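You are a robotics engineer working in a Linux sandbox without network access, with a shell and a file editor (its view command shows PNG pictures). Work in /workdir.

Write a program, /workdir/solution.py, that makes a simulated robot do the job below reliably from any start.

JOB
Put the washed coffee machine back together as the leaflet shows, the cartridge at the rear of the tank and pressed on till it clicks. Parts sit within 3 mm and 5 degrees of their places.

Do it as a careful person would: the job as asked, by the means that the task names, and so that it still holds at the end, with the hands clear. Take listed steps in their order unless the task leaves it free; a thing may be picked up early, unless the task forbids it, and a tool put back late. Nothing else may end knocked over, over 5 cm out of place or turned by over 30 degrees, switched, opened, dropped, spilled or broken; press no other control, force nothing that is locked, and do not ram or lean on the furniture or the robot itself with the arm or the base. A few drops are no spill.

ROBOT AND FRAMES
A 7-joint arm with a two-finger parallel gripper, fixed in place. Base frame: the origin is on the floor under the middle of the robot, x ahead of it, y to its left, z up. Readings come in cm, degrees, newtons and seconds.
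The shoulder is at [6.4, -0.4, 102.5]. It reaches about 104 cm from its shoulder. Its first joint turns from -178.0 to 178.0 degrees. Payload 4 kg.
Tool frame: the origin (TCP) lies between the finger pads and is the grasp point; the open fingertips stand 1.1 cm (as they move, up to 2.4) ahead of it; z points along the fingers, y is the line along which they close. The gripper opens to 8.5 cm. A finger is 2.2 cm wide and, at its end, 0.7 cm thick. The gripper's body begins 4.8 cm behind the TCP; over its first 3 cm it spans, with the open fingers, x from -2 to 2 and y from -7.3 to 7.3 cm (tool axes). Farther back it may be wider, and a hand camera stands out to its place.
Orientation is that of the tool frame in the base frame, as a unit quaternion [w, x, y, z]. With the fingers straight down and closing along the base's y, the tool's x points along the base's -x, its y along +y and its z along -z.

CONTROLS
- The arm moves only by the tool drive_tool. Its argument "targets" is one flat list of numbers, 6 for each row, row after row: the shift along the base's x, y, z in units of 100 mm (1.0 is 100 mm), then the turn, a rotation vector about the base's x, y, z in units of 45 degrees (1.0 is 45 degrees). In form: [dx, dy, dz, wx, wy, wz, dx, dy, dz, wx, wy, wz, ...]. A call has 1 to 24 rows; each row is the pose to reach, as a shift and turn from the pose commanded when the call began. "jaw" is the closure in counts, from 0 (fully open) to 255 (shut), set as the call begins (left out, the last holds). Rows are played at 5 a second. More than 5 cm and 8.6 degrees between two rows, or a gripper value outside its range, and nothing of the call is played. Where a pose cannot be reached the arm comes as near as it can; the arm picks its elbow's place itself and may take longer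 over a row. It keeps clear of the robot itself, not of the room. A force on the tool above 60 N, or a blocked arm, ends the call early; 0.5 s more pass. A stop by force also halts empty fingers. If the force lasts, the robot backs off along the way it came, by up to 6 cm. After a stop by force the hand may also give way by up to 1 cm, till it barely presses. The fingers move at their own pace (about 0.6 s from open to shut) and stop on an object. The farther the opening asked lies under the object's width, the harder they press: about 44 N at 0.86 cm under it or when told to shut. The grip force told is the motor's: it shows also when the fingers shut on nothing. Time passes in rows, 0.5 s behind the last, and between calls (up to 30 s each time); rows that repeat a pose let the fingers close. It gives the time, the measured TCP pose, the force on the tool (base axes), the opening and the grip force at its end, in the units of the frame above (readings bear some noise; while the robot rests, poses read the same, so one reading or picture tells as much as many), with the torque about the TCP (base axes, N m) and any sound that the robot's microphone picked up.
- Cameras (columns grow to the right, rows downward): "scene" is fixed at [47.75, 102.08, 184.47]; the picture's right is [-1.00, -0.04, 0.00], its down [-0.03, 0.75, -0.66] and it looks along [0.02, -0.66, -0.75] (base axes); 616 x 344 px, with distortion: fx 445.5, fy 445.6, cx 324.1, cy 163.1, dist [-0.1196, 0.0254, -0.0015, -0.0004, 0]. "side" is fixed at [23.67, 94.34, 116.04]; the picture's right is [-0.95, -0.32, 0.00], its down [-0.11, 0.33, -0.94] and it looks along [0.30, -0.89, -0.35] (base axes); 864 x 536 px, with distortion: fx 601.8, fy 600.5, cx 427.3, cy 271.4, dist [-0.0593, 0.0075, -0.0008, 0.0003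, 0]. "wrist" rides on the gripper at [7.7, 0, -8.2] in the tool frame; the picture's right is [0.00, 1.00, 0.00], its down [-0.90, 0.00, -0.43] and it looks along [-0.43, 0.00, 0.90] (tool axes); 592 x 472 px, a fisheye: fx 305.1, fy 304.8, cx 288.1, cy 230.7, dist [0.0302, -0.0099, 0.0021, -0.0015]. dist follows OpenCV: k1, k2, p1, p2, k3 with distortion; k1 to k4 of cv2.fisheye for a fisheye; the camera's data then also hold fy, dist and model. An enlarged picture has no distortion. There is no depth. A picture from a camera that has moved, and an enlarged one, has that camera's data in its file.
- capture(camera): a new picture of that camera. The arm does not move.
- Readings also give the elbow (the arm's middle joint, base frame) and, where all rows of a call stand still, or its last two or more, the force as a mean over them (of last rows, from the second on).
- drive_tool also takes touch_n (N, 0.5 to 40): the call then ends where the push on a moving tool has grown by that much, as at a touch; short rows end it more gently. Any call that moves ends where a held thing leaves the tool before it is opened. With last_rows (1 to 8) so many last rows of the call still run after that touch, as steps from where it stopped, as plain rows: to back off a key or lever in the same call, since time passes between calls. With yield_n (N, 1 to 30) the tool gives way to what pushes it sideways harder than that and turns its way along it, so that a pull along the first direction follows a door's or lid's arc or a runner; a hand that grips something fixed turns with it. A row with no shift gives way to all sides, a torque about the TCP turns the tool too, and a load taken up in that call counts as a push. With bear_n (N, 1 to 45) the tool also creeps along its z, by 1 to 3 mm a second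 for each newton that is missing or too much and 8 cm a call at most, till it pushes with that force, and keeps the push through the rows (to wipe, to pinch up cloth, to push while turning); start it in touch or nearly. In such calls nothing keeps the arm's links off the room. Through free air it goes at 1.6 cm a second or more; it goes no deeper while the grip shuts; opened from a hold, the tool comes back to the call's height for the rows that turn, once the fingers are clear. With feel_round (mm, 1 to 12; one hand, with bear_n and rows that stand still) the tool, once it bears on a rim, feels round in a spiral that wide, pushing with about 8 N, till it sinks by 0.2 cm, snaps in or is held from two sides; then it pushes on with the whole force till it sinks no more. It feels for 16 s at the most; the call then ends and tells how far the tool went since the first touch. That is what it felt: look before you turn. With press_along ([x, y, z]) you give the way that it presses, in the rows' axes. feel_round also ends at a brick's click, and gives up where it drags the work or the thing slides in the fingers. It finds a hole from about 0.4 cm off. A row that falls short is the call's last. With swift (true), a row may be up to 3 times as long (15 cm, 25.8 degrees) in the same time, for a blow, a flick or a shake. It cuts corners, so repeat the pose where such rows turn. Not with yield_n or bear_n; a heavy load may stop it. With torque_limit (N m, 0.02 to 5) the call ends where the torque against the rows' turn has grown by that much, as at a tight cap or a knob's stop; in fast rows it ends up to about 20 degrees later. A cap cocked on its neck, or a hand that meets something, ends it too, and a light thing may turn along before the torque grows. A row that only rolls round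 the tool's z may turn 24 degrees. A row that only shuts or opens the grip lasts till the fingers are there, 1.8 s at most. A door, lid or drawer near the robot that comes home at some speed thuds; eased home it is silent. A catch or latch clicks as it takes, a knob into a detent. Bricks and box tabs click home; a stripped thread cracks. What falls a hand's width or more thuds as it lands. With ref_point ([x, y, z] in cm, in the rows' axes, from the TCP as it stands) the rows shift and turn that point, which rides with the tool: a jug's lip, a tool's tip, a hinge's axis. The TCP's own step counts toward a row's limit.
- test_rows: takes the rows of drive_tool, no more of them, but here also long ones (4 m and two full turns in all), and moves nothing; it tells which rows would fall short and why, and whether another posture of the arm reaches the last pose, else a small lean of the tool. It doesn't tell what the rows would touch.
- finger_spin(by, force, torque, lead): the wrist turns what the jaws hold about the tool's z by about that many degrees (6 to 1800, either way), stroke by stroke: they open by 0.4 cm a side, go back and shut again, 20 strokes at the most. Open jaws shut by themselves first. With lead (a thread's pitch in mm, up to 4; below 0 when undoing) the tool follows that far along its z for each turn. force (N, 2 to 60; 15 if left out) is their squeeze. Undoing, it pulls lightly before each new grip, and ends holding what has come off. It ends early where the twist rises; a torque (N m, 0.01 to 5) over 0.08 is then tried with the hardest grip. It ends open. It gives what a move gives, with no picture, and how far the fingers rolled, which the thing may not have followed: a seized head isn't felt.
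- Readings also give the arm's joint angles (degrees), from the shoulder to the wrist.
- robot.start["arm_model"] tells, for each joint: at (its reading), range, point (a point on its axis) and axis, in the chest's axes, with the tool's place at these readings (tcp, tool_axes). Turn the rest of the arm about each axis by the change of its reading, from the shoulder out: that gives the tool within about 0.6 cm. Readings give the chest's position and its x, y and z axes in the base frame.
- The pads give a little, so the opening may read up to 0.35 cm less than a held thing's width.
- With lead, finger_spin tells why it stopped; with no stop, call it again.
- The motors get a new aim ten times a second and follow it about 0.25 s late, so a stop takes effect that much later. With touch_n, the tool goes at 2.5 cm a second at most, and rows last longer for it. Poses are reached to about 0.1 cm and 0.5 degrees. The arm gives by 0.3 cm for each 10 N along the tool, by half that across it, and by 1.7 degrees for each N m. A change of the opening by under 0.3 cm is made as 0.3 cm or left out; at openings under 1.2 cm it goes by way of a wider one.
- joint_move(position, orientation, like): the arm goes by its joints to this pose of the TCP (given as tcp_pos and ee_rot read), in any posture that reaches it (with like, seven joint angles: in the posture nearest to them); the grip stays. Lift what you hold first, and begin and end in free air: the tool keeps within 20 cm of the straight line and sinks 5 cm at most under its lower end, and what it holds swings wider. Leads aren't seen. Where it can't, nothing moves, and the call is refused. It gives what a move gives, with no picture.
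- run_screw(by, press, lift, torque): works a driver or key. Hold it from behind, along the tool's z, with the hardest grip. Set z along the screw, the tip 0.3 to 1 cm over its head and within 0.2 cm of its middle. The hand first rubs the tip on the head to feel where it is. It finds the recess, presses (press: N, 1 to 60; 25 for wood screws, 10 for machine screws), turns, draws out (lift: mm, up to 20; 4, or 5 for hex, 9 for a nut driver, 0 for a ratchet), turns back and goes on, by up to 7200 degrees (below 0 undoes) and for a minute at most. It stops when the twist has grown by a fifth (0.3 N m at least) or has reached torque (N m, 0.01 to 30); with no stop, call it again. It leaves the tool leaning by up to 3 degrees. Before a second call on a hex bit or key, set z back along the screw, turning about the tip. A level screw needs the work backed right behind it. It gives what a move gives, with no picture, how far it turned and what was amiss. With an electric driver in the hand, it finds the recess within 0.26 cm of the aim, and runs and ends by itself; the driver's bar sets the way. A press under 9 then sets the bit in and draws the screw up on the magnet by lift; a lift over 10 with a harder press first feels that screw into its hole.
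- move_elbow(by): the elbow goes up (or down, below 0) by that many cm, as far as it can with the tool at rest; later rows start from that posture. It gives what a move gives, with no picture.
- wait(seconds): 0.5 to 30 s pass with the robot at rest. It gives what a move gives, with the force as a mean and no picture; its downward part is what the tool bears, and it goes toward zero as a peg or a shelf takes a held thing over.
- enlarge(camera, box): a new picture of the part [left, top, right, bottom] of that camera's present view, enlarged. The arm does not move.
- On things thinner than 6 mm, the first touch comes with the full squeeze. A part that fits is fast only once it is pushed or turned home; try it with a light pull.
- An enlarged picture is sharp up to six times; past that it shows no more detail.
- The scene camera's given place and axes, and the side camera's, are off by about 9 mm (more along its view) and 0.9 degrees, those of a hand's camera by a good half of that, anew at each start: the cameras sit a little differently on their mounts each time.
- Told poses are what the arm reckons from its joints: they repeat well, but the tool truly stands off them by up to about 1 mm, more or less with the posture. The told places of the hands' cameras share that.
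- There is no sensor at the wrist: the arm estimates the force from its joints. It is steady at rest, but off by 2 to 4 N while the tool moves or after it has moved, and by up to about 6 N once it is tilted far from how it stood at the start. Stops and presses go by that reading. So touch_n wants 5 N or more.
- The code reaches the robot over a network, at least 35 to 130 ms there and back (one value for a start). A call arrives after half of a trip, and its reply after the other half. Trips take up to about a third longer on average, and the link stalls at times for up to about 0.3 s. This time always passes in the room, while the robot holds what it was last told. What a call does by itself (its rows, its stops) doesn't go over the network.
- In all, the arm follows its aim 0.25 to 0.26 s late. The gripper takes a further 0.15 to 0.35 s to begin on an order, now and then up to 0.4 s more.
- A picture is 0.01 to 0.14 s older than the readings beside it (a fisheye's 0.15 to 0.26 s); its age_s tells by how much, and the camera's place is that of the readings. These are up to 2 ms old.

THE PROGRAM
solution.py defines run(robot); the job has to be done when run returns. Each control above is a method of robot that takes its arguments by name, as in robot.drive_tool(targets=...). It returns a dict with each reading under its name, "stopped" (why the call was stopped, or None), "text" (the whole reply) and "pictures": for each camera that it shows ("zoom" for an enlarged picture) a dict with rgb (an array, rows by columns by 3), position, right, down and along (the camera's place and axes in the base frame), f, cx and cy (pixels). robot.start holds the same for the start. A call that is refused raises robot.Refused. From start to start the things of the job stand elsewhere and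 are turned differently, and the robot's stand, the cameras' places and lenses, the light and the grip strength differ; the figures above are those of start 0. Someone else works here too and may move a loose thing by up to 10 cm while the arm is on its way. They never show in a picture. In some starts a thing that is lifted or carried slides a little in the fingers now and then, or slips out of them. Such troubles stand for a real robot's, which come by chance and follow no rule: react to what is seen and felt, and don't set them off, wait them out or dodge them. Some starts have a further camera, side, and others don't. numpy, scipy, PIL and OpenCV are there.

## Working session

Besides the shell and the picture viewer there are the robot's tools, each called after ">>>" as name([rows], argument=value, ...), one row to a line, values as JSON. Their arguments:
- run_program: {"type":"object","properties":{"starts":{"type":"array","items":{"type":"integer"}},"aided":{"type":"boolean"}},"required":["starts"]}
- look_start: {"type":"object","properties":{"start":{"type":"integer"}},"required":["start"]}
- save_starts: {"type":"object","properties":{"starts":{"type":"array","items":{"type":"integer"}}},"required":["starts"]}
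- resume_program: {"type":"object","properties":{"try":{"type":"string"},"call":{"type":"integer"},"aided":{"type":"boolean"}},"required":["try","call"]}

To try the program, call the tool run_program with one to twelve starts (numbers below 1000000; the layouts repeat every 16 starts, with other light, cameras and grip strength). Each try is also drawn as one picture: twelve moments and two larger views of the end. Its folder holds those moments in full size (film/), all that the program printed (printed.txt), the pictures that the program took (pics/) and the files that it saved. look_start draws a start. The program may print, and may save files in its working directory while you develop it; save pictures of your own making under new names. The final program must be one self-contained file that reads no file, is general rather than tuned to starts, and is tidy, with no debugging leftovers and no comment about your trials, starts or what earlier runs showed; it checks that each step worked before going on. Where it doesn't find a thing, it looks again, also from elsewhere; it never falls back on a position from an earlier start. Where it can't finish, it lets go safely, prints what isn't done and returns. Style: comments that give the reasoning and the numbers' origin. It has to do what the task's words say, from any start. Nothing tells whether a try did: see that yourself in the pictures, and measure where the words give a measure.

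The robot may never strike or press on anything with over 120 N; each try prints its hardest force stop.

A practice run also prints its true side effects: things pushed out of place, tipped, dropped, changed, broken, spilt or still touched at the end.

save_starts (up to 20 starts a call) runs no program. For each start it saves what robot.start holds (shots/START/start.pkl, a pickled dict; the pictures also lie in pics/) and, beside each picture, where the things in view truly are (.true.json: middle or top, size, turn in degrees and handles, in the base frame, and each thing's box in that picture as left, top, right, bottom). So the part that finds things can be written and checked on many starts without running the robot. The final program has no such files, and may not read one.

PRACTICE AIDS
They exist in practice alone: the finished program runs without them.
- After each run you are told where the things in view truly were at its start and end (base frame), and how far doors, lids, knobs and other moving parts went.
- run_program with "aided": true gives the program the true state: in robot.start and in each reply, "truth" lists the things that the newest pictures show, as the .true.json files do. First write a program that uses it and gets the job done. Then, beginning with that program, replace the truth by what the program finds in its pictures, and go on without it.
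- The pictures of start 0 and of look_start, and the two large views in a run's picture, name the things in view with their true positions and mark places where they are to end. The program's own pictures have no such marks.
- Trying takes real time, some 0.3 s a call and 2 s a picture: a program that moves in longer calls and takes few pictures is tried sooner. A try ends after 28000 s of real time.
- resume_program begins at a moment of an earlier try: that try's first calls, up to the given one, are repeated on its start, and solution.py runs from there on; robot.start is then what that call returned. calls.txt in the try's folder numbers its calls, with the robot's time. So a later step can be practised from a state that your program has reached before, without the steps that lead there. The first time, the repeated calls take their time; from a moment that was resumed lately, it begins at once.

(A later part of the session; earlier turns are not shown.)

View /workdir/tmp/a.png

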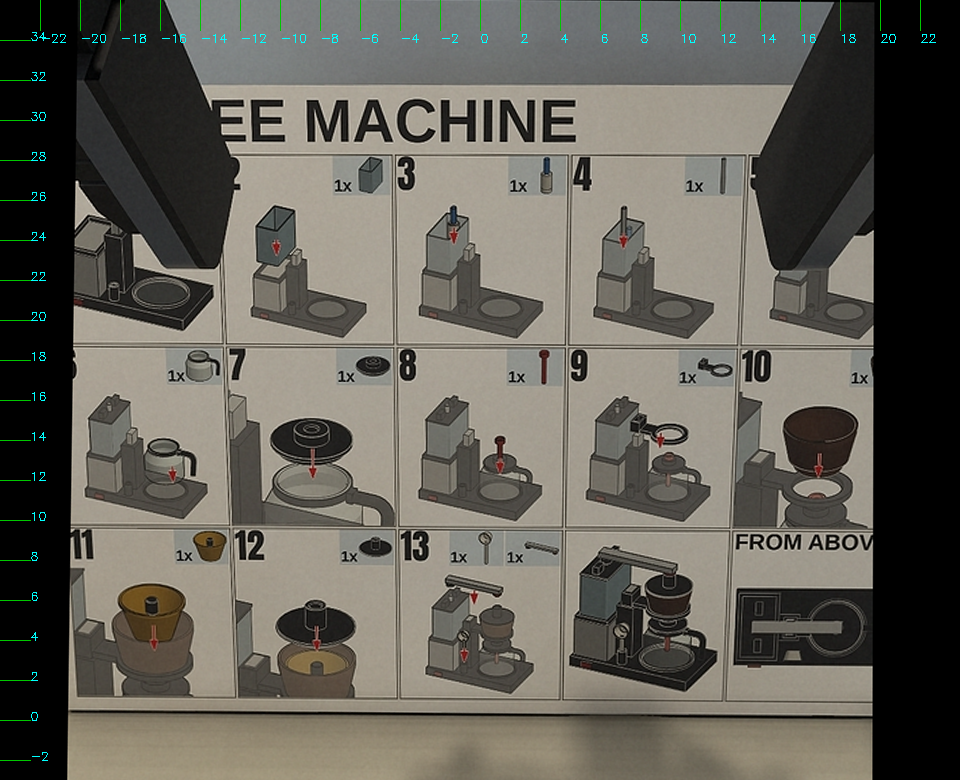

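View /workdir/tmp/b.png

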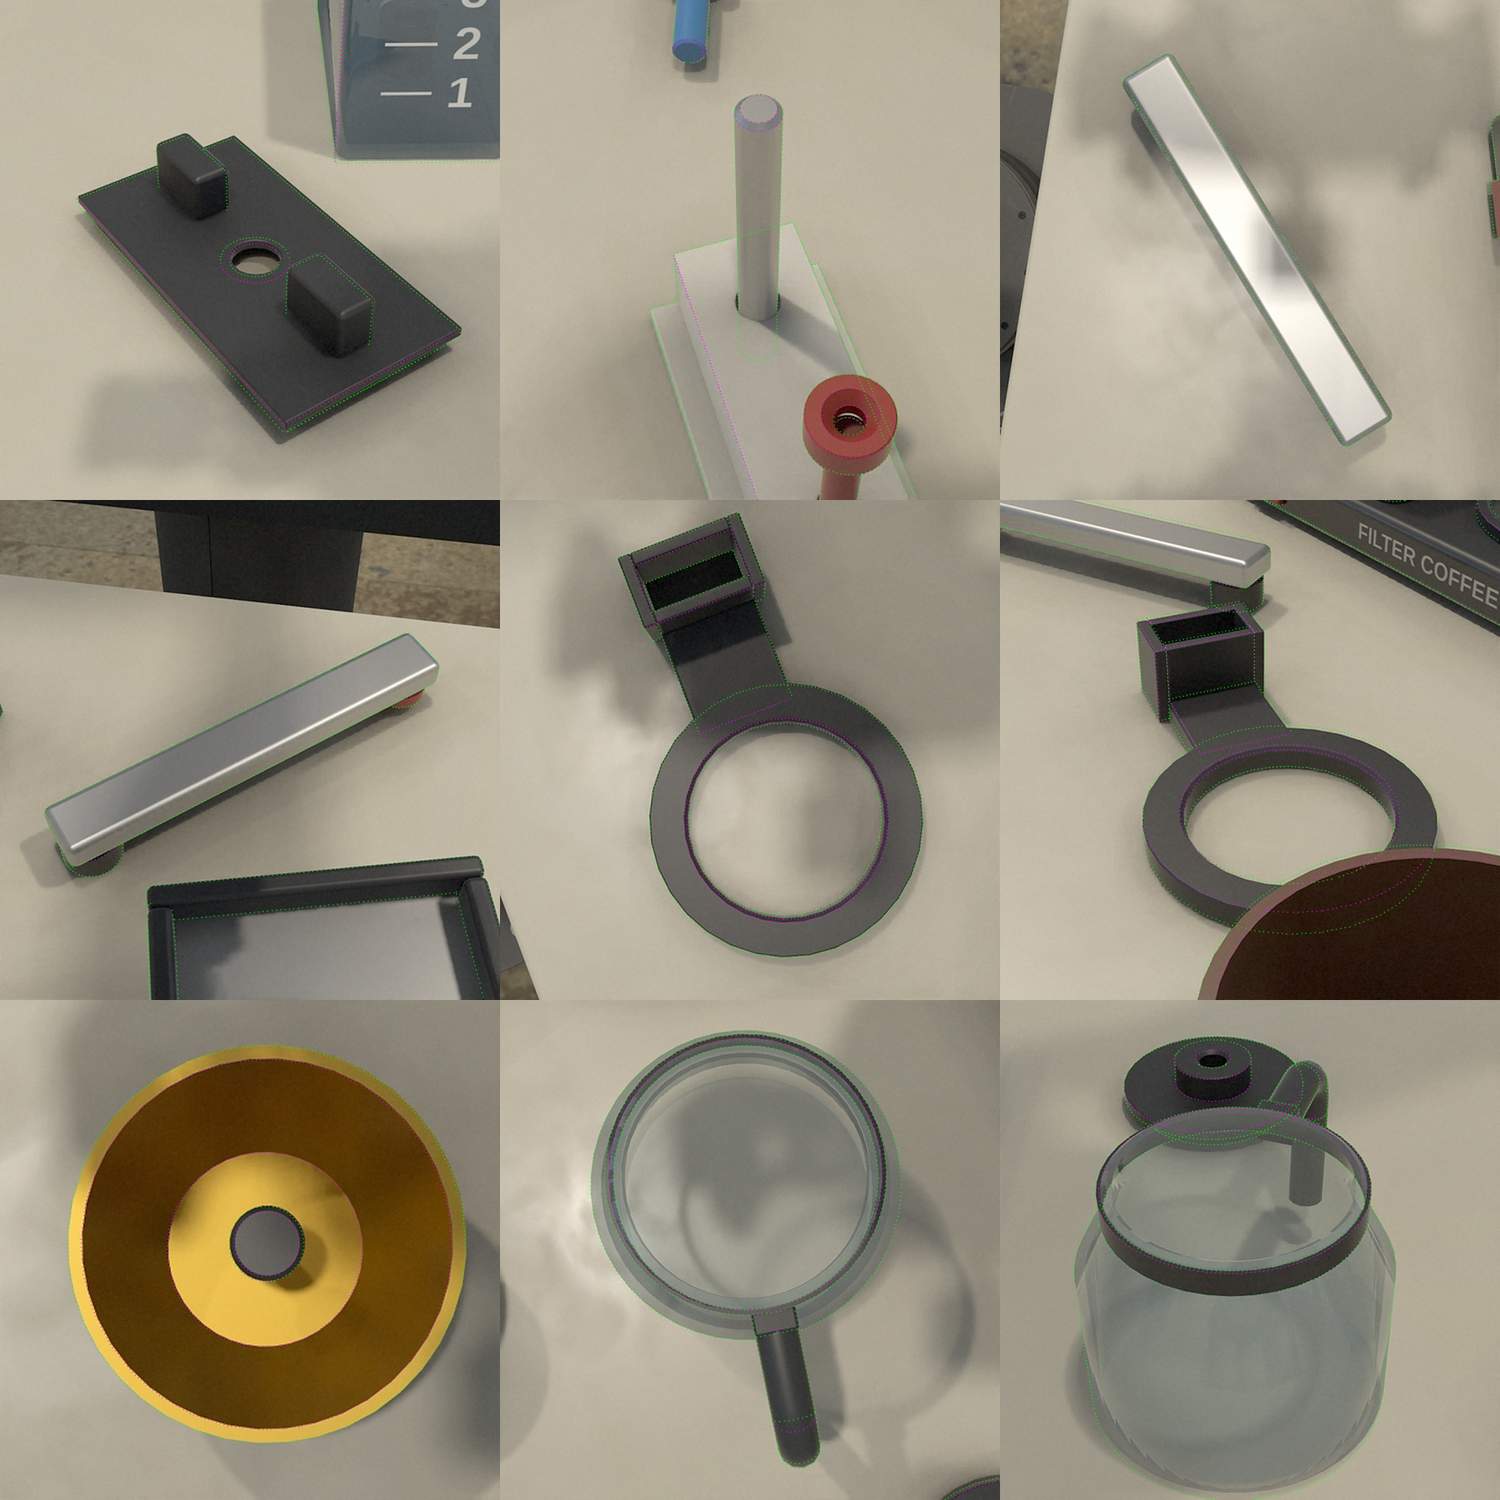

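```bash
cd /workdir && ls -la . src dev runs && cat src/a_geometry.py
```

```text
.:
total 84
drwxr-xr-x  9 agent agent 4096 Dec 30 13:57 .
drwxr-xr-x 22 root  root  4096 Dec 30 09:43 ..
-rw-r--r--  1 agent agent 4947 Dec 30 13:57 base.py
drwxr-xr-x  2 agent agent 4096 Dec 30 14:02 dev
-rw-r--r--  1 agent agent  596 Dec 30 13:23 dump.py
-rw-r--r--  1 agent agent  620 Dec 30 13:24 explore1.py
-rw-r--r--  1 agent agent  367 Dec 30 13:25 explore2.py
-rw-r--r--  1 agent agent 1340 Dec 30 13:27 explore3.py
-rw-r--r--  1 agent agent 1092 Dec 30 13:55 explore4.py
-rw-r--r--  1 agent agent 1140 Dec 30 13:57 explore5.py
-rw-r--r--  1 agent agent 1127 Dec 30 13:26 mont.py
drwxr-xr-x  2 agent agent 4096 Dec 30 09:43 pics
drwxr-xr-x  9 agent agent 4096 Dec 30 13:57 runs
drwxr-xr-x 18 agent agent 4096 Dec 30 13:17 shots
-rw-r--r--  1 agent agent 6087 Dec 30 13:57 solution.py
drwxr-xr-x  2 agent agent 4096 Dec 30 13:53 src
drwxr-xr-x  3 agent agent 4096 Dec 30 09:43 start0
drwxr-xr-x  2 agent agent 4096 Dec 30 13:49 tmp

dev:
total 68
drwxr-xr-x 2 agent agent 4096 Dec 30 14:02 .
drwxr-xr-x 9 agent agent 4096 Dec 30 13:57 ..
-rw-r--r-- 1 agent agent 4706 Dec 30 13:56 dims.py
-rw-r--r-- 1 agent agent 6835 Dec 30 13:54 fit2.pkl
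-rw-r--r-- 1 agent agent 7042 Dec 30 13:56 fit3.pkl
-rw-r--r-- 1 agent agent 1381 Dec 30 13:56 fit3.py
-rw-r--r-- 1 agent agent 5078 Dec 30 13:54 fitdims.py
-rw-r--r-- 1 agent agent  929 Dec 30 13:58 grip_rect.py
-rw-r--r-- 1 agent agent  797 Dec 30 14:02 leaf.py
-rw-r--r-- 1 agent agent  502 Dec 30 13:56 ov.py
-rw-r--r-- 1 agent agent 1706 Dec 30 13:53 overlay0.py
-rw-r--r-- 1 agent agent 1057 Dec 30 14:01 room.py
-rw-r--r-- 1 agent agent  481 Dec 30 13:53 util.py

runs:
total 36
drwxr-xr-x 9 agent agent 4096 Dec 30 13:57 .
drwxr-xr-x 9 agent agent 4096 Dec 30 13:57 ..
drwxr-xr-x 4 agent agent 4096 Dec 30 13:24 002_start2
drwxr-xr-x 4 agent agent 4096 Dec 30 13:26 003_start2
drwxr-xr-x 4 agent agent 4096 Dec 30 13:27 004_start2
drwxr-xr-x 4 agent agent 4096 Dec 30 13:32 005_start2
drwxr-xr-x 4 agent agent 4096 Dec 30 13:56 006_start2
drwxr-xr-x 4 agent agent 4096 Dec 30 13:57 007_start0
drwxr-xr-x 4 agent agent 4096 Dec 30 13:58 008_start0

src:
total 20
drwxr-xr-x 2 agent agent  4096 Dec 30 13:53 .
drwxr-xr-x 9 agent agent  4096 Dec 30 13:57 ..
-rw-r--r-- 1 agent agent 10608 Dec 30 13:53 a_geometry.py
import numpy as np
import cv2
from scipy.spatial import ConvexHull
from scipy.spatial.transform import Rotation

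# ----------------------------------------------------------------------------------------
# Poses: 4 x 4 matrices, lengths in cm, angles in degrees.
# ----------------------------------------------------------------------------------------
X, Y, Z = np.eye(3)


def unit(v):
    v = np.asarray(v, float)
    return v / np.maximum(np.linalg.norm(v, axis=-1, keepdims=True), 1e-12)


def wrap(angle):
    return (angle + 180.0) % 360.0 - 180.0


def shift(*v):
    T = np.eye(4)
    T[:3, 3] = v[0] if len(v) == 1 else v
    return T


def turn(axis, angle):
    """Rotation about a unit axis through the origin (Rodrigues' formula)."""
    x, y, z = axis
    K = np.array([[0, -z, y], [z, 0, -x], [-y, x, 0]], float)
    a = np.radians(angle)
    T = np.eye(4)
    T[:3, :3] += np.sin(a) * K + (1 - np.cos(a)) * K @ K
    return T


def twist(v):
    """The pose given by a shift (first three numbers) and a rotation vector (last three)."""
    angle = np.linalg.norm(v[3:])
    T = turn(np.asarray(v[3:]) / angle, angle) if angle > 1e-12 else np.eye(4)
    T[:3, 3] = v[:3]
    return T


def rotvec(T):
    return Rotation.from_matrix(T[:3, :3]).as_rotvec(degrees=True)


def frame(origin, x, y, z):
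    T = shift(origin)
    T[:3, :3] = Rotation.from_matrix(np.column_stack([x, y, z])).as_matrix()
    return T


def inv(T):
    out = np.eye(4)
    out[:3, :3] = T[:3, :3].T
    out[:3, 3] = -T[:3, :3].T @ T[:3, 3]
    return out


def apply(T, points):
    return np.asarray(points, float) @ T[:3, :3].T + T[:3, 3]


def heading(v):
    return np.degrees(np.arctan2(v[1], v[0]))


def angle_between(a, b):
    return np.degrees(np.arccos(np.clip(np.dot(unit(a), unit(b)), -1, 1)))


# ----------------------------------------------------------------------------------------
# Solids. Each has a mesh (to predict its edges in a picture) and a distance function (to
# keep the hand off it).
# ----------------------------------------------------------------------------------------
class Box:
    """A box between the given x, y and z bounds, with edges rounded by `radius`."""

    def __init__(self, x, y, z, colour=None, radius=0.0, place=np.eye(4)):
        bounds = np.array([(-b, b) if np.isscalar(b) else b for b in (x, y, z)], float)
        self.place = place @ shift(bounds.mean(1))
        self.half = np.abs(bounds[:, 1] - bounds[:, 0]) / 2
        self.colour, self.radius = colour, radius

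    def mesh(self):
        signs = np.array([(i, j, k) for i in (-1, 1) for j in (-1, 1) for k in (-1, 1)])
        # Three steps to a quarter circle follow a rounded edge within 3 % of its radius.
        c, s = np.cos(np.pi / 6), 0.5
        ball = np.array([(1, 0, 0), (0, 1, 0), (0, 0, 1), (c, s, 0), (s, c, 0), (c, 0, s), (s, 0, c),
                         (0, c, s), (0, s, c), unit([1, 1, 1])] if self.radius else [(0, 0, 0)], float)
        corners = self.half - self.radius + self.radius * ball
        points = (signs[:, None] * corners).reshape(-1, 3)
        faces = ConvexHull(points).simplices
        a, b, c = points[faces.T]
        inward = np.sum(np.cross(b - a, c - a) * a, 1) < 0
        faces[inward] = faces[inward, ::-1]
        return apply(self.place, points), faces

    def distance(self, points):
        q = np.abs(apply(inv(self.place), points)) - self.half + self.radius
        return np.linalg.norm(np.maximum(q, 0), axis=-1) + np.minimum(q.max(-1), 0) - self.radius


class Lathe:
    """A turned shape: a closed outline of (radius, height) pairs, counter-clockwise."""

    def __init__(self, outline, colour=None, place=np.eye(4)):
        self.outline, self.colour, self.place = np.array(outline, float), colour, place

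    def mesh(self, n=32):
        a = np.arange(n) * 2 * np.pi / n
        r, z = self.outline.T[:, :, None]
        points = np.stack([r * np.cos(a), r * np.sin(a), z + 0 * a], -1).reshape(-1, 3)
        index = np.arange(len(points)).reshape(-1, n)
        index = np.where(r == 0, index[:, :1], index)
        p, q = index, np.roll(index, -1, 1)
        s, t = np.roll(p, -1, 0), np.roll(q, -1, 0)
        faces = np.concatenate([np.stack([p, q, t], -1), np.stack([p, t, s], -1)]).reshape(-1, 3)
        return apply(self.place, points), faces[np.all(faces != np.roll(faces, 1, 1), 1)]

    def distance(self, points):
        local = apply(inv(self.place), points)
        r, z = np.hypot(local[..., 0], local[..., 1]), local[..., 2]
        nearest, inside = np.full(r.shape, np.inf), np.zeros(r.shape, bool)
        for (r0, z0), (r1, z1) in zip(self.outline, np.roll(self.outline, -1, 0)):
            if r0 == r1 == 0:
                continue
            dr, dz = r1 - r0, z1 - z0
            u = np.clip(((r - r0) * dr + (z - z0) * dz) / (dr * dr + dz * dz), 0, 1)
            nearest = np.minimum(nearest, np.hypot(r - r0 - u * dr, z - z0 - u * dz))
            if dz:
                inside ^= ((z0 > z) != (z1 > z)) & (r < r0 + (z - z0) * dr / dz)
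        return np.where(inside, -nearest, nearest)


def rod(radius, z0, z1, colour=None, bevel=0.0, place=np.eye(4)):
    side = [(radius - bevel, z0), (radius, z0 + bevel), (radius, z1 - bevel), (radius - bevel, z1)]
    return Lathe([(0, z0)] + (side if bevel else side[1:3]) + [(0, z1)], colour, place)


def ring(inner, outer, z0, z1, colour=None, place=np.eye(4)):
    return Lathe([(inner, z0), (outer, z0), (outer, z1), (inner, z1)], colour, place)


def along(a, b):
    """A frame at a whose z points to b, for two points with the same y."""
    d = np.subtract(b, a)
    return shift(a) @ turn(Y, np.degrees(np.arctan2(d[0], d[2])))


def walls(x, y, z, thickness, colour=None, radius=0.0, place=np.eye(4)):
    """Four walls round a rectangle of the inner half widths x and y."""
    return ([Box(x + thickness, (s * y, s * (y + thickness)), z, colour, radius, place) for s in (-1, 1)]
            + [Box((s * x, s * (x + thickness)), y + radius, z, colour, radius, place) for s in (-1, 1)])


class Model:
    """A thing made of solids. `hull`, if given, stands for it in the distance function."""

    def __init__(self, solids, hull=None):
        self.hull = hull or solids
        points, faces, colours, count = [], [], [], 0
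        for solid in solids:
            p, f = solid.mesh()
            points.append(p)
            faces.append(f + count)
            colours += [solid.colour] * len(f)
            count += len(p)
        self.points, self.faces = np.concatenate(points), np.concatenate(faces)
        self.colours = np.array(colours)
        a, b, c = self.points[self.faces.T]
        self.normals = unit(np.cross(b - a, c - a))
        self.areas = np.linalg.norm(np.cross(b - a, c - a), axis=1) / 2
        low, high = self.points.min(0), self.points.max(0)
        self.middle = (low + high) / 2
        self.reach = np.linalg.norm(self.points - self.middle, axis=1).max()
        # Every edge of a closed mesh occurs twice, so sorting pairs up its two faces.
        pairs = np.sort(np.stack([self.faces, np.roll(self.faces, -1, 1)], -1).reshape(-1, 2), 1)
        order = np.lexsort(pairs.T)
        edges, sides = pairs[order[::2]], (order // 3).reshape(-1, 2)
        bend = np.sum(self.normals[sides[:, 0]] * self.normals[sides[:, 1]], 1)
        self.edges, self.sides = edges[bend < 0.9999], sides[bend < 0.9999]
        self.sharp = bend[bend < 0.9999] < np.cos(np.radians(40))

    def distance(self, points):
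        return np.min([solid.distance(points) for solid in self.hull], 0)

    def surface(self, count):
        """Points spread evenly over the surface, and the faces they lie on."""
        face = np.searchsorted(np.cumsum(self.areas), (np.arange(count) + 0.5) / count * self.areas.sum())
        # Multiples of two irrational numbers fill a triangle more evenly than random ones.
        u = np.arange(count)[:, None] * [0.7548777, 0.5698403] % 1
        u = np.where(u.sum(1, keepdims=True) > 1, 1 - u, u)
        a, b, c = self.points[self.faces[face].T]
        return a + u[:, :1] * (b - a) + u[:, 1:] * (c - a), face

    def facing(self, eye):
        return np.sum(self.normals * (eye - self.points[self.faces[:, 0]]), 1) > 0

    def hides(self, eye, points, slack=0.03):
        """Which points lie behind this thing by more than the slack, seen from the eye."""
        rays = points - eye
        length = np.linalg.norm(rays, axis=1)
        u = np.clip(rays @ (self.middle - eye) / length ** 2, 0, 1)
        near = np.linalg.norm(eye + u[:, None] * rays - self.middle, axis=1) < self.reach
        out = np.zeros(len(points), bool)
        if near.any():
            # Written in a triangle's three corner rays, a ray that passes through it has three
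            # positive weights, and their sum is its length in units of the way to the triangle.
            corners = self.points[self.faces[self.facing(eye)]] - eye
            corners = corners[np.abs(np.linalg.det(corners)) > 1e-9]
            inverse = np.linalg.inv(corners).transpose(2, 1, 0).astype(np.float32)
            w = [rays[near].astype(np.float32) @ m for m in inverse]
            out[near] = np.any((w[0] > 0) & (w[1] > 0) & (w[2] > 0)
                               & (w[0] + w[1] + w[2] > 1 + slack / length[near, None]), 1)
        return out

    def contour(self, eye, spacing):
        """Points on the outlines and sharp edges seen from the eye. With each come the edge's
        direction, the way across it that leads off its visible face, and that face."""
        front = self.facing(eye)[self.sides]
        drawn = np.flatnonzero((front[:, 0] != front[:, 1]) | (self.sharp & front.all(1)))
        a, b = self.points[self.edges[drawn].T]
        # Edges are measured as the eye sees them, so those seen end-on get few points.
        length = np.linalg.norm(np.cross(b - a, unit((a + b) / 2 - eye)), axis=1)
        ends = np.cumsum(length)
        s = np.arange(spacing / 2, ends[-1], spacing)
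        k = np.searchsorted(ends, s)
        u = 1 - (ends[k] - s) / length[k]
        points, tangent, edge = a[k] + u[:, None] * (b - a)[k], unit(b - a)[k], drawn[k]
        face = self.sides[edge, np.where(front[edge, 0], 0, 1)]
        out = unit(np.cross(tangent, points - eye))
        out *= np.sign(np.sum(out * (points - self.points[self.faces[face]].mean(1)), 1))[:, None]
        seen = ~self.hides(eye, points + 0.01 * out)
        return dict(points=points[seen], tangent=tangent[seen], out=out[seen], face=face[seen],
                    outline=~front[edge[seen]].all(1), edge=edge[seen], u=u[seen])
```

```bash
cd /workdir && cat dev/dims.py dev/util.py && cat dev/fitdims.py
```

```text
# parametric models for measuring
import sys; sys.path.insert(0,'/workdir/src')
from a_geometry import *
class D(dict):
    def __call__(s,k,v):
        if k not in s: s[k]=v
        return s[k]
def machine(d):
    tx=d('tx',-8.5); bz=d('bz',2.2); tz=d('tz',11.0); px=d('px',-3.0); cz=d('cz',14.2)
    return [Box(d('bx',12.5),d('by',7),(d('b0',0.2),bz),'dark',d('br',0.3)),
      Box(d('twx',3.5),d('twy',6.1),(bz-.4,tz),'steel',d('tr',0.3),shift(tx,0,0)),
      *walls(d('rx',3.0),d('ry',5.6),(tz,d('rz',12.0)),d('rt',0.5),'dark',d('rr',0.12),shift(tx,0,0)),
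      Box((d('c0',-5),d('c1',-1.4)),d('cy',2.2),(bz-.4,cz),'dark',d('cr',0.3)),
      Box(d('pw',0.7),d('py',1.4),(cz-.4,17.0),'steel',d('pr',0.2),shift(px,0,0)),
      ring(d('pi',4.8),d('po',5.25),bz,d('pz',2.8),'dark',shift(d('plx',5.0),0,0)),
      ring(d('si',0.5),d('so',0.9),bz,d('sz',5.0),'dark',shift(d('sx',-2.2),d('sy',-5.0),0)),
      Box((d('w0',-10),d('w1',-7.8)),(d('wy',-7.4),-6.9),(d('wz0',0.7),d('wz1',1.7)),'red',0.1)]
def tank(d):
    t=d('t',0.25); f=d('f',0.3); sz=d('sz',2.6); pz=d('pz',1.2)
    return walls(d('x',2.9)-t,d('y',5.5)-t,(0,d('z',10)),t,'teal')+[Box(2.7,5.3,(0,f),'teal'),
      Lathe([(d('si',0.65),f),(d('so',1.05),f),(d('so',1.05),sz),(d('sc',0.8),sz),(d('si',0.65),sz-0.15)],'dark'),rod(d('pr',0.6),f,pz,'white',0.12,shift(0,d('py',3.15),0))]
def tank_lid(d):
    z0=d('z0',0.5); z1=d('z1',0.8)
    return [Box(d('x',2.9),d('y',5.5),(z0,z1),'dark'),Box(d('lx',2.5),d('ly',5.1),(0,z0),'dark')]+[Box(d('tx',0.6),(s*d('t0',2.2),s*d('t1',4.6)),(z1-.2,d('tz',2.5)),'dark',d('tr',0.2)) for s in (-1,1)]+[ring(d('h',0.75),1.0,z0,z1+0.001,'dark')]
def cartridge(d):
    b=d('b',0.15)
    return [Lathe([(0,0),(d('r0',1.25),0),(d('r',1.3),0.05),(d('r',1.3),d('z',4.7)-b),(d('r',1.3)-b,d('z',4.7)),(0,d('z',4.7))],'white'),rod(d('hr',0.65),4.0,d('top',8.7),'blue',d('hb',0.1))]
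def pipe(d): return [rod(d('r',0.6),0,11.7,'steel',d('b',0.15))]
def tube(d): return [rod(d('r',0.5),0,d('z',7.3),'red',0.1),Lathe([(0.4,d('z',7.3)),(d('R',1.1),d('z',7.3)),(d('R',1.1),8.5),(d('ri',0.7),8.5),(d('rj',0.4),d('zj',8.1))],'red')]
def block(d): return [Box(d('fx',9.5),d('fy',3),(0,d('fz',0.4)),'white',0.05),Box(d('x',9),d('y',2),(0.3,3.2),'white'),ring(d('h',0.5),1.0,0.4,3.201,'white',shift(d('hx',7),0,0))]
def scoop(d):
    # upright frame: z along the handle from its tip, the bowl opens to -y
    return [rod(d('r',0.4),0,d('L',6.5),'white',0.1,shift(0,d('hy',0.0),0)),Lathe([(0,-0.9),(d('r0',1.15),-0.9),(d('r1',1.6),0.9),(0,0.9)],'white',shift(0,0,d('c',7.7))@turn(X,90))]
def arm(d):
    z=d('z',1.2)
    return [Box((d('x0',-1.1),d('x1',14.6)),d('y',1.1),(z,2.4),'steel',d('r',0.25)),ring(0.65,d('sr',1.05),0,z,'dark'),
            Lathe([(0,0),(d('n0',0.55),0),(d('n0',0.55),d('nz',0.6)),(d('n1',1.0),d('nz',0.6)),(d('n1',1.0),z),(0,z)],'red',shift(d('nx',13.5),0,0))]
def bracket(d):
    t=d('t',0.8); c=d('c',8.0)
    return walls(d('ix',0.8),d('iy',1.5),(0,d('h',2.8)),d('w',0.35),'dark')+[Box((1.1,4.5),d('ay',1.5),(0,t),'dark'),
       Lathe([(d('ri',3.0),0),(d('ro',4.3),0),(d('ro',4.3),t),(d('rc',3.2),t),(d('ri',3.0),t-d('cz',0.3))],'dark',shift(c,0,0))]
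def basket(d):
    return [Lathe([(0,0),(d('r0',2.8),0),(d('r1',2.85),d('z1',1.0)),(d('r2',3.5),d('z1',1.0)),(d('r3',4.5),6),(d('r4',4.2),6),(d('r5',3.3),d('z5',1.3)),(d('r6',2.6),d('z5',1.3)),(d('r7',2.55),d('z7',0.3)),(0,d('z7',0.3))],'brown')]
def mesh(d):
    zt=d('zt',4.4)
    return [Lathe([(0,0),(d('r0',2.2),0),(d('r1',3.5),d('z1',4.1)),(d('r2',3.65),d('z1',4.1)),(d('r2',3.65),zt),(d('r4',3.4),zt),(d('r5',2.05),d('z5',0.2)),(0,d('z5',0.2))],'gold'),
       rod(d('sr',0.3),0.2,3.4,'dark'),rod(d('kr',0.7),d('k0',3.2),d('k1',4.7),'dark',0.1)]
def blid(d):
    return [Lathe([(d('hi',0.7),0),(d('r0',3.9),0),(d('r0',3.9),d('z0',0.6)),(d('R',4.6),d('z0',0.6)),(d('R',4.6),d('z1',0.9)),(d('kr',1.2),d('z2',1.0)),(d('kr',1.2),3.7),(d('hc',0.85),3.7),(d('hi',0.7),3.5)],'dark')]
def jlid(d):
    return [Lathe([(d('hi',0.55),0),(d('r0',3.1),0),(d('r0',3.1),d('z0',0.7)),(d('R',3.78),d('z0',0.7)),(d('R',3.78),d('z1',1.1)),(d('kr',1.55),d('z2',1.15)),(d('kr',1.55),2.2),(d('hc',0.75),2.2),(d('hi',0.55),2.0)],'dark')]
def jug(d):
    hr=d('hr',0.55); hz=d('hz',7.3)
    P=[(4.2,0,hz),(d('p1x',6.6),0,d('p1z',7.2)),(d('p2x',7.6),0,d('p2z',6.6)),(d('p3x',7.95),0,d('p3z',5.5)),(d('p4x',7.9),0,d('p4z',2.0))]
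    return [Lathe([(0,0),(d('r0',4.55),0),(d('r1',4.6),d('z1',5.0)),(3.7,d('z2',7.2)),(0,d('z2',7.2))],'glass'),ring(d('bi',3.6),d('bo',3.75),d('b0',7.2),d('b1',8.0),'dark'),
      Box((3.7,d('mx',4.4)),d('my',0.6),(d('m0',6.8),d('m1',8.0)),'dark')]+[rod(hr,0,np.linalg.norm(np.subtract(b,a)),'dark',0,along(a,b)) for a,b in zip(P,P[1:])]
import sys,json,glob; sys.path.insert(0,'/workdir/src')
from a_geometry import *
from PIL import Image
def loadpic(f):
    j=json.load(open(f.replace('.png','.json'))); j['rgb']=np.array(Image.open(f).convert('RGB')); j['file']=f; return j
def campose(j): return frame(j['position'],j['right'],j['down'],j['along'])
def truth(s):
    T={}
    for f in glob.glob(f'/workdir/shots/{s%16}/pics/*.true.json'):
        for t in json.load(open(f))['things']: T[t['name']]=t
    return T
from util import *
import dims,pickle,os,sys
from scipy.ndimage import gaussian_filter1d
from overlay0 import parts,files,draw
def peaks(F,uv,n,W,K=6):
    s=np.arange(-W,W+1,dtype=np.float32); t=np.stack([-n[:,1],n[:,0]],1)
    P=0
    for o in (-2,-1,0,1,2):
        xy=(uv[:,None]+s[None,:,None]*n[:,None]+o*t[:,None]).astype(np.float32)
        P=P+cv2.remap(F,xy[...,0],xy[...,1],cv2.INTER_LINEAR,borderMode=cv2.BORDER_REPLICATE)/5
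    m=np.linalg.norm(gaussian_filter1d(P,0.9,axis=1,order=1),axis=2)
    a,b,c=m[:,:-2],m[:,1:-1],m[:,2:]
    pk=np.where((b>a)&(b>=c),b,0); off=s[1:-1]+np.clip(0.5*(a-c)/np.minimum(a-2*b+c,-1e-9),-.5,.5)
    o=np.argsort(-pk,1)[:,:K]
    return np.take_along_axis(off,o,1),np.take_along_axis(pk,o,1)
FROZEN={'machine':['bx','by','w0','w1','wz0','wz1','wy'],'jug':['p1x','p2z','p3z']}
def run(files,poses,Ds,mount,scheds,free,fixdims=False,quiet=False):
    pics=[loadpic(f) for f in files]
    for j in pics: j['F']=np.log(j['rgb'].astype(np.float32)/255+0.12)
    for it,(sig,fd) in enumerate(scheds):
        models={n:Model(getattr(dims,n)(Ds[n])) for n in poses}
        idx={}; k=6
        for n in poses: idx[n]=k; k+=6+len(Ds[n])
        vi=k; k+=3*len(pics)
        dV={}
        for n in poses:
            dV[n]=[]
            for key in Ds[n]:
                d=dims.D(Ds[n]); d[key]+=1e-3
                V=np.concatenate([s.mesh()[0] for s in getattr(dims,n)(d)]); dV[n].append((V-models[n].points)/1e-3)
        rows=[]
        for pi,j in enumerate(pics):
            C=campose(j)@mount; C[:3,3]+=j.setdefault('d',np.zeros(3))
            for n,Tp in poses.items():
                M=inv(C)@Tp; mid=apply(M,models[n].middle)
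                if mid[2]<5 or mid[2]>48 or abs(mid[0]/mid[2]*j['f']+j['cx']-296)>500 or abs(mid[1]/mid[2]*j['f']+j['cy']-296)>500: continue
                c=models[n].contour(inv(M)[:3,3],mid[2]/j['f']*5); p=apply(M,c['points']); uv=p[:,:2]/p[:,2:]*j['f']+[j['cx'],j['cy']]
                ok=np.all((uv>8)&(uv<584),1)
                w=apply(Tp,c['points']); ok&=w[:,2]>73.99
                for o,To in poses.items():
                    if o!=n: ok&=~models[o].hides(apply(inv(To),C[:3,3]),apply(inv(To),w))
                if ok.sum()<10: continue
                c={a:b[ok] for a,b in c.items()}; p=p[ok]; uv=uv[ok]; w=w[ok]
                q=apply(M,c['points']+0.01*c['tangent']); t=unit(q[:,:2]/q[:,2:]-p[:,:2]/p[:,2:]); nn=np.stack([-t[:,1],t[:,0]],1)
                ppc=j['f']/mid[2]
                off,st=peaks(j['F'],uv,nn,int(3*sig*ppc)+4)
                g=j['f']/p[:,2:]*np.column_stack([nn,-np.sum(nn*p[:,:2],1)/p[:,2]])/ppc  # d(cm across)/d(point in camera)
                gw=g@C[:3,:3].T; gl=g@M[:3,:3]
                J=np.zeros((len(p),k))
                J[:,:3]=-g; J[:,3:6]=-np.cross(p,g)*np.pi/180
                i=idx[n]; J[:,i:i+3]=gw; J[:,i+3:i+6]=np.cross(w-Tp[:3,3],gw)*np.pi/180
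                e=models[n].edges[c['edge']]; u=c['u'][:,None]
                for m,dv in enumerate(dV[n]): J[:,i+6+m]=np.sum((dv[e[:,0]]*(1-u)+dv[e[:,1]]*u)*gl,1)
                J[:,vi+3*pi:vi+3*pi+3]=-gw
                rows.append((J,off/ppc,st,max(sig,1.0/ppc)*np.ones(len(p)),np.ones(len(p))*ppc))
        J,off,st,sg,ppc=[np.concatenate(x) for x in zip(*rows)]
        prior=np.zeros(k); x0=np.zeros(k); prior[:6]=1/1.0**2
        for n in poses:
            i=idx[n]; prior[i:i+6]=1/np.array(free.get(n,[.3,.3,1e-4,1e-4,1e-4,1.]))**2
            prior[i+6:i+6+len(Ds[n])]=[1/(1e-4 if key in FROZEN.get(n,[]) or not fd else 0.1)**2 for key in Ds[n]]
        prior[vi:]=1/0.03**2; x0[vi:]=-np.concatenate([j['d'] for j in pics])
        x=np.zeros(k); S=st**2/(st**2+0.03**2)*(1+np.minimum(st/0.1,2))
        for _ in range(4):
            r=off-(J@x)[:,None]; w=S*np.exp(-0.5*(r/sg[:,None])**2); w/=w.sum(1,keepdims=True)+0.15
            W=w.sum(1)/sg**2/10; tgt=(w*off).sum(1)/np.maximum(w.sum(1),1e-9)
            x=np.linalg.solve(J.T@(J*W[:,None])+np.diag(prior),J.T@(W*tgt)+prior*x0)
        mount=mount@twist(x[:6])
        for n in poses:
            i=idx[n]; o=poses[n][:3,3].copy(); poses[n]=shift(o+x[i:i+3])@twist(np.r_[0,0,0,x[i+3:i+6]])@shift(-o)@poses[n]
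            for m,key in enumerate(Ds[n]): Ds[n][key]+=x[i+6+m]
        for pi,j in enumerate(pics): j['d']+=x[vi+3*pi:vi+3*pi+3]
        print(it,sig,len(J),round(w.sum(1).mean(),3),np.round(mount[:3,3],3),np.round(rotvec(mount),3),np.round(np.std([j['d'] for j in pics],0),3),flush=True)
    return mount,pics
if __name__=='__main__':
    Ds={n:dims.D() for n in parts}
    poses={n:T.copy() for n,T in parts.items()}
    mount,pics=run(files,poses,Ds,np.eye(4),[(.4,0),(.3,0),(.2,0),(.15,0),(.2,1),(.15,1),(.12,1),(.1,1),(.08,1),(.06,1),(.05,1),(.04,1),(.03,1),(.03,1)],{'pipe':[.3,.3,1e-4,1,1,1],'tube':[.3,.3,1e-4,1,1,1],'cartridge':[.3,.3,.1,1,1,1]})
    for n in poses: print(n,np.round(poses[n][:3,3]-parts[n][:3,3],2),np.round(rotvec(poses[n]@inv(parts[n])),1),{k:round(float(v),2) for k,v in Ds[n].items()})
    pickle.dump((mount,poses,{n:dict(d) for n,d in Ds.items()}),open('fit2.pkl','wb'))
```

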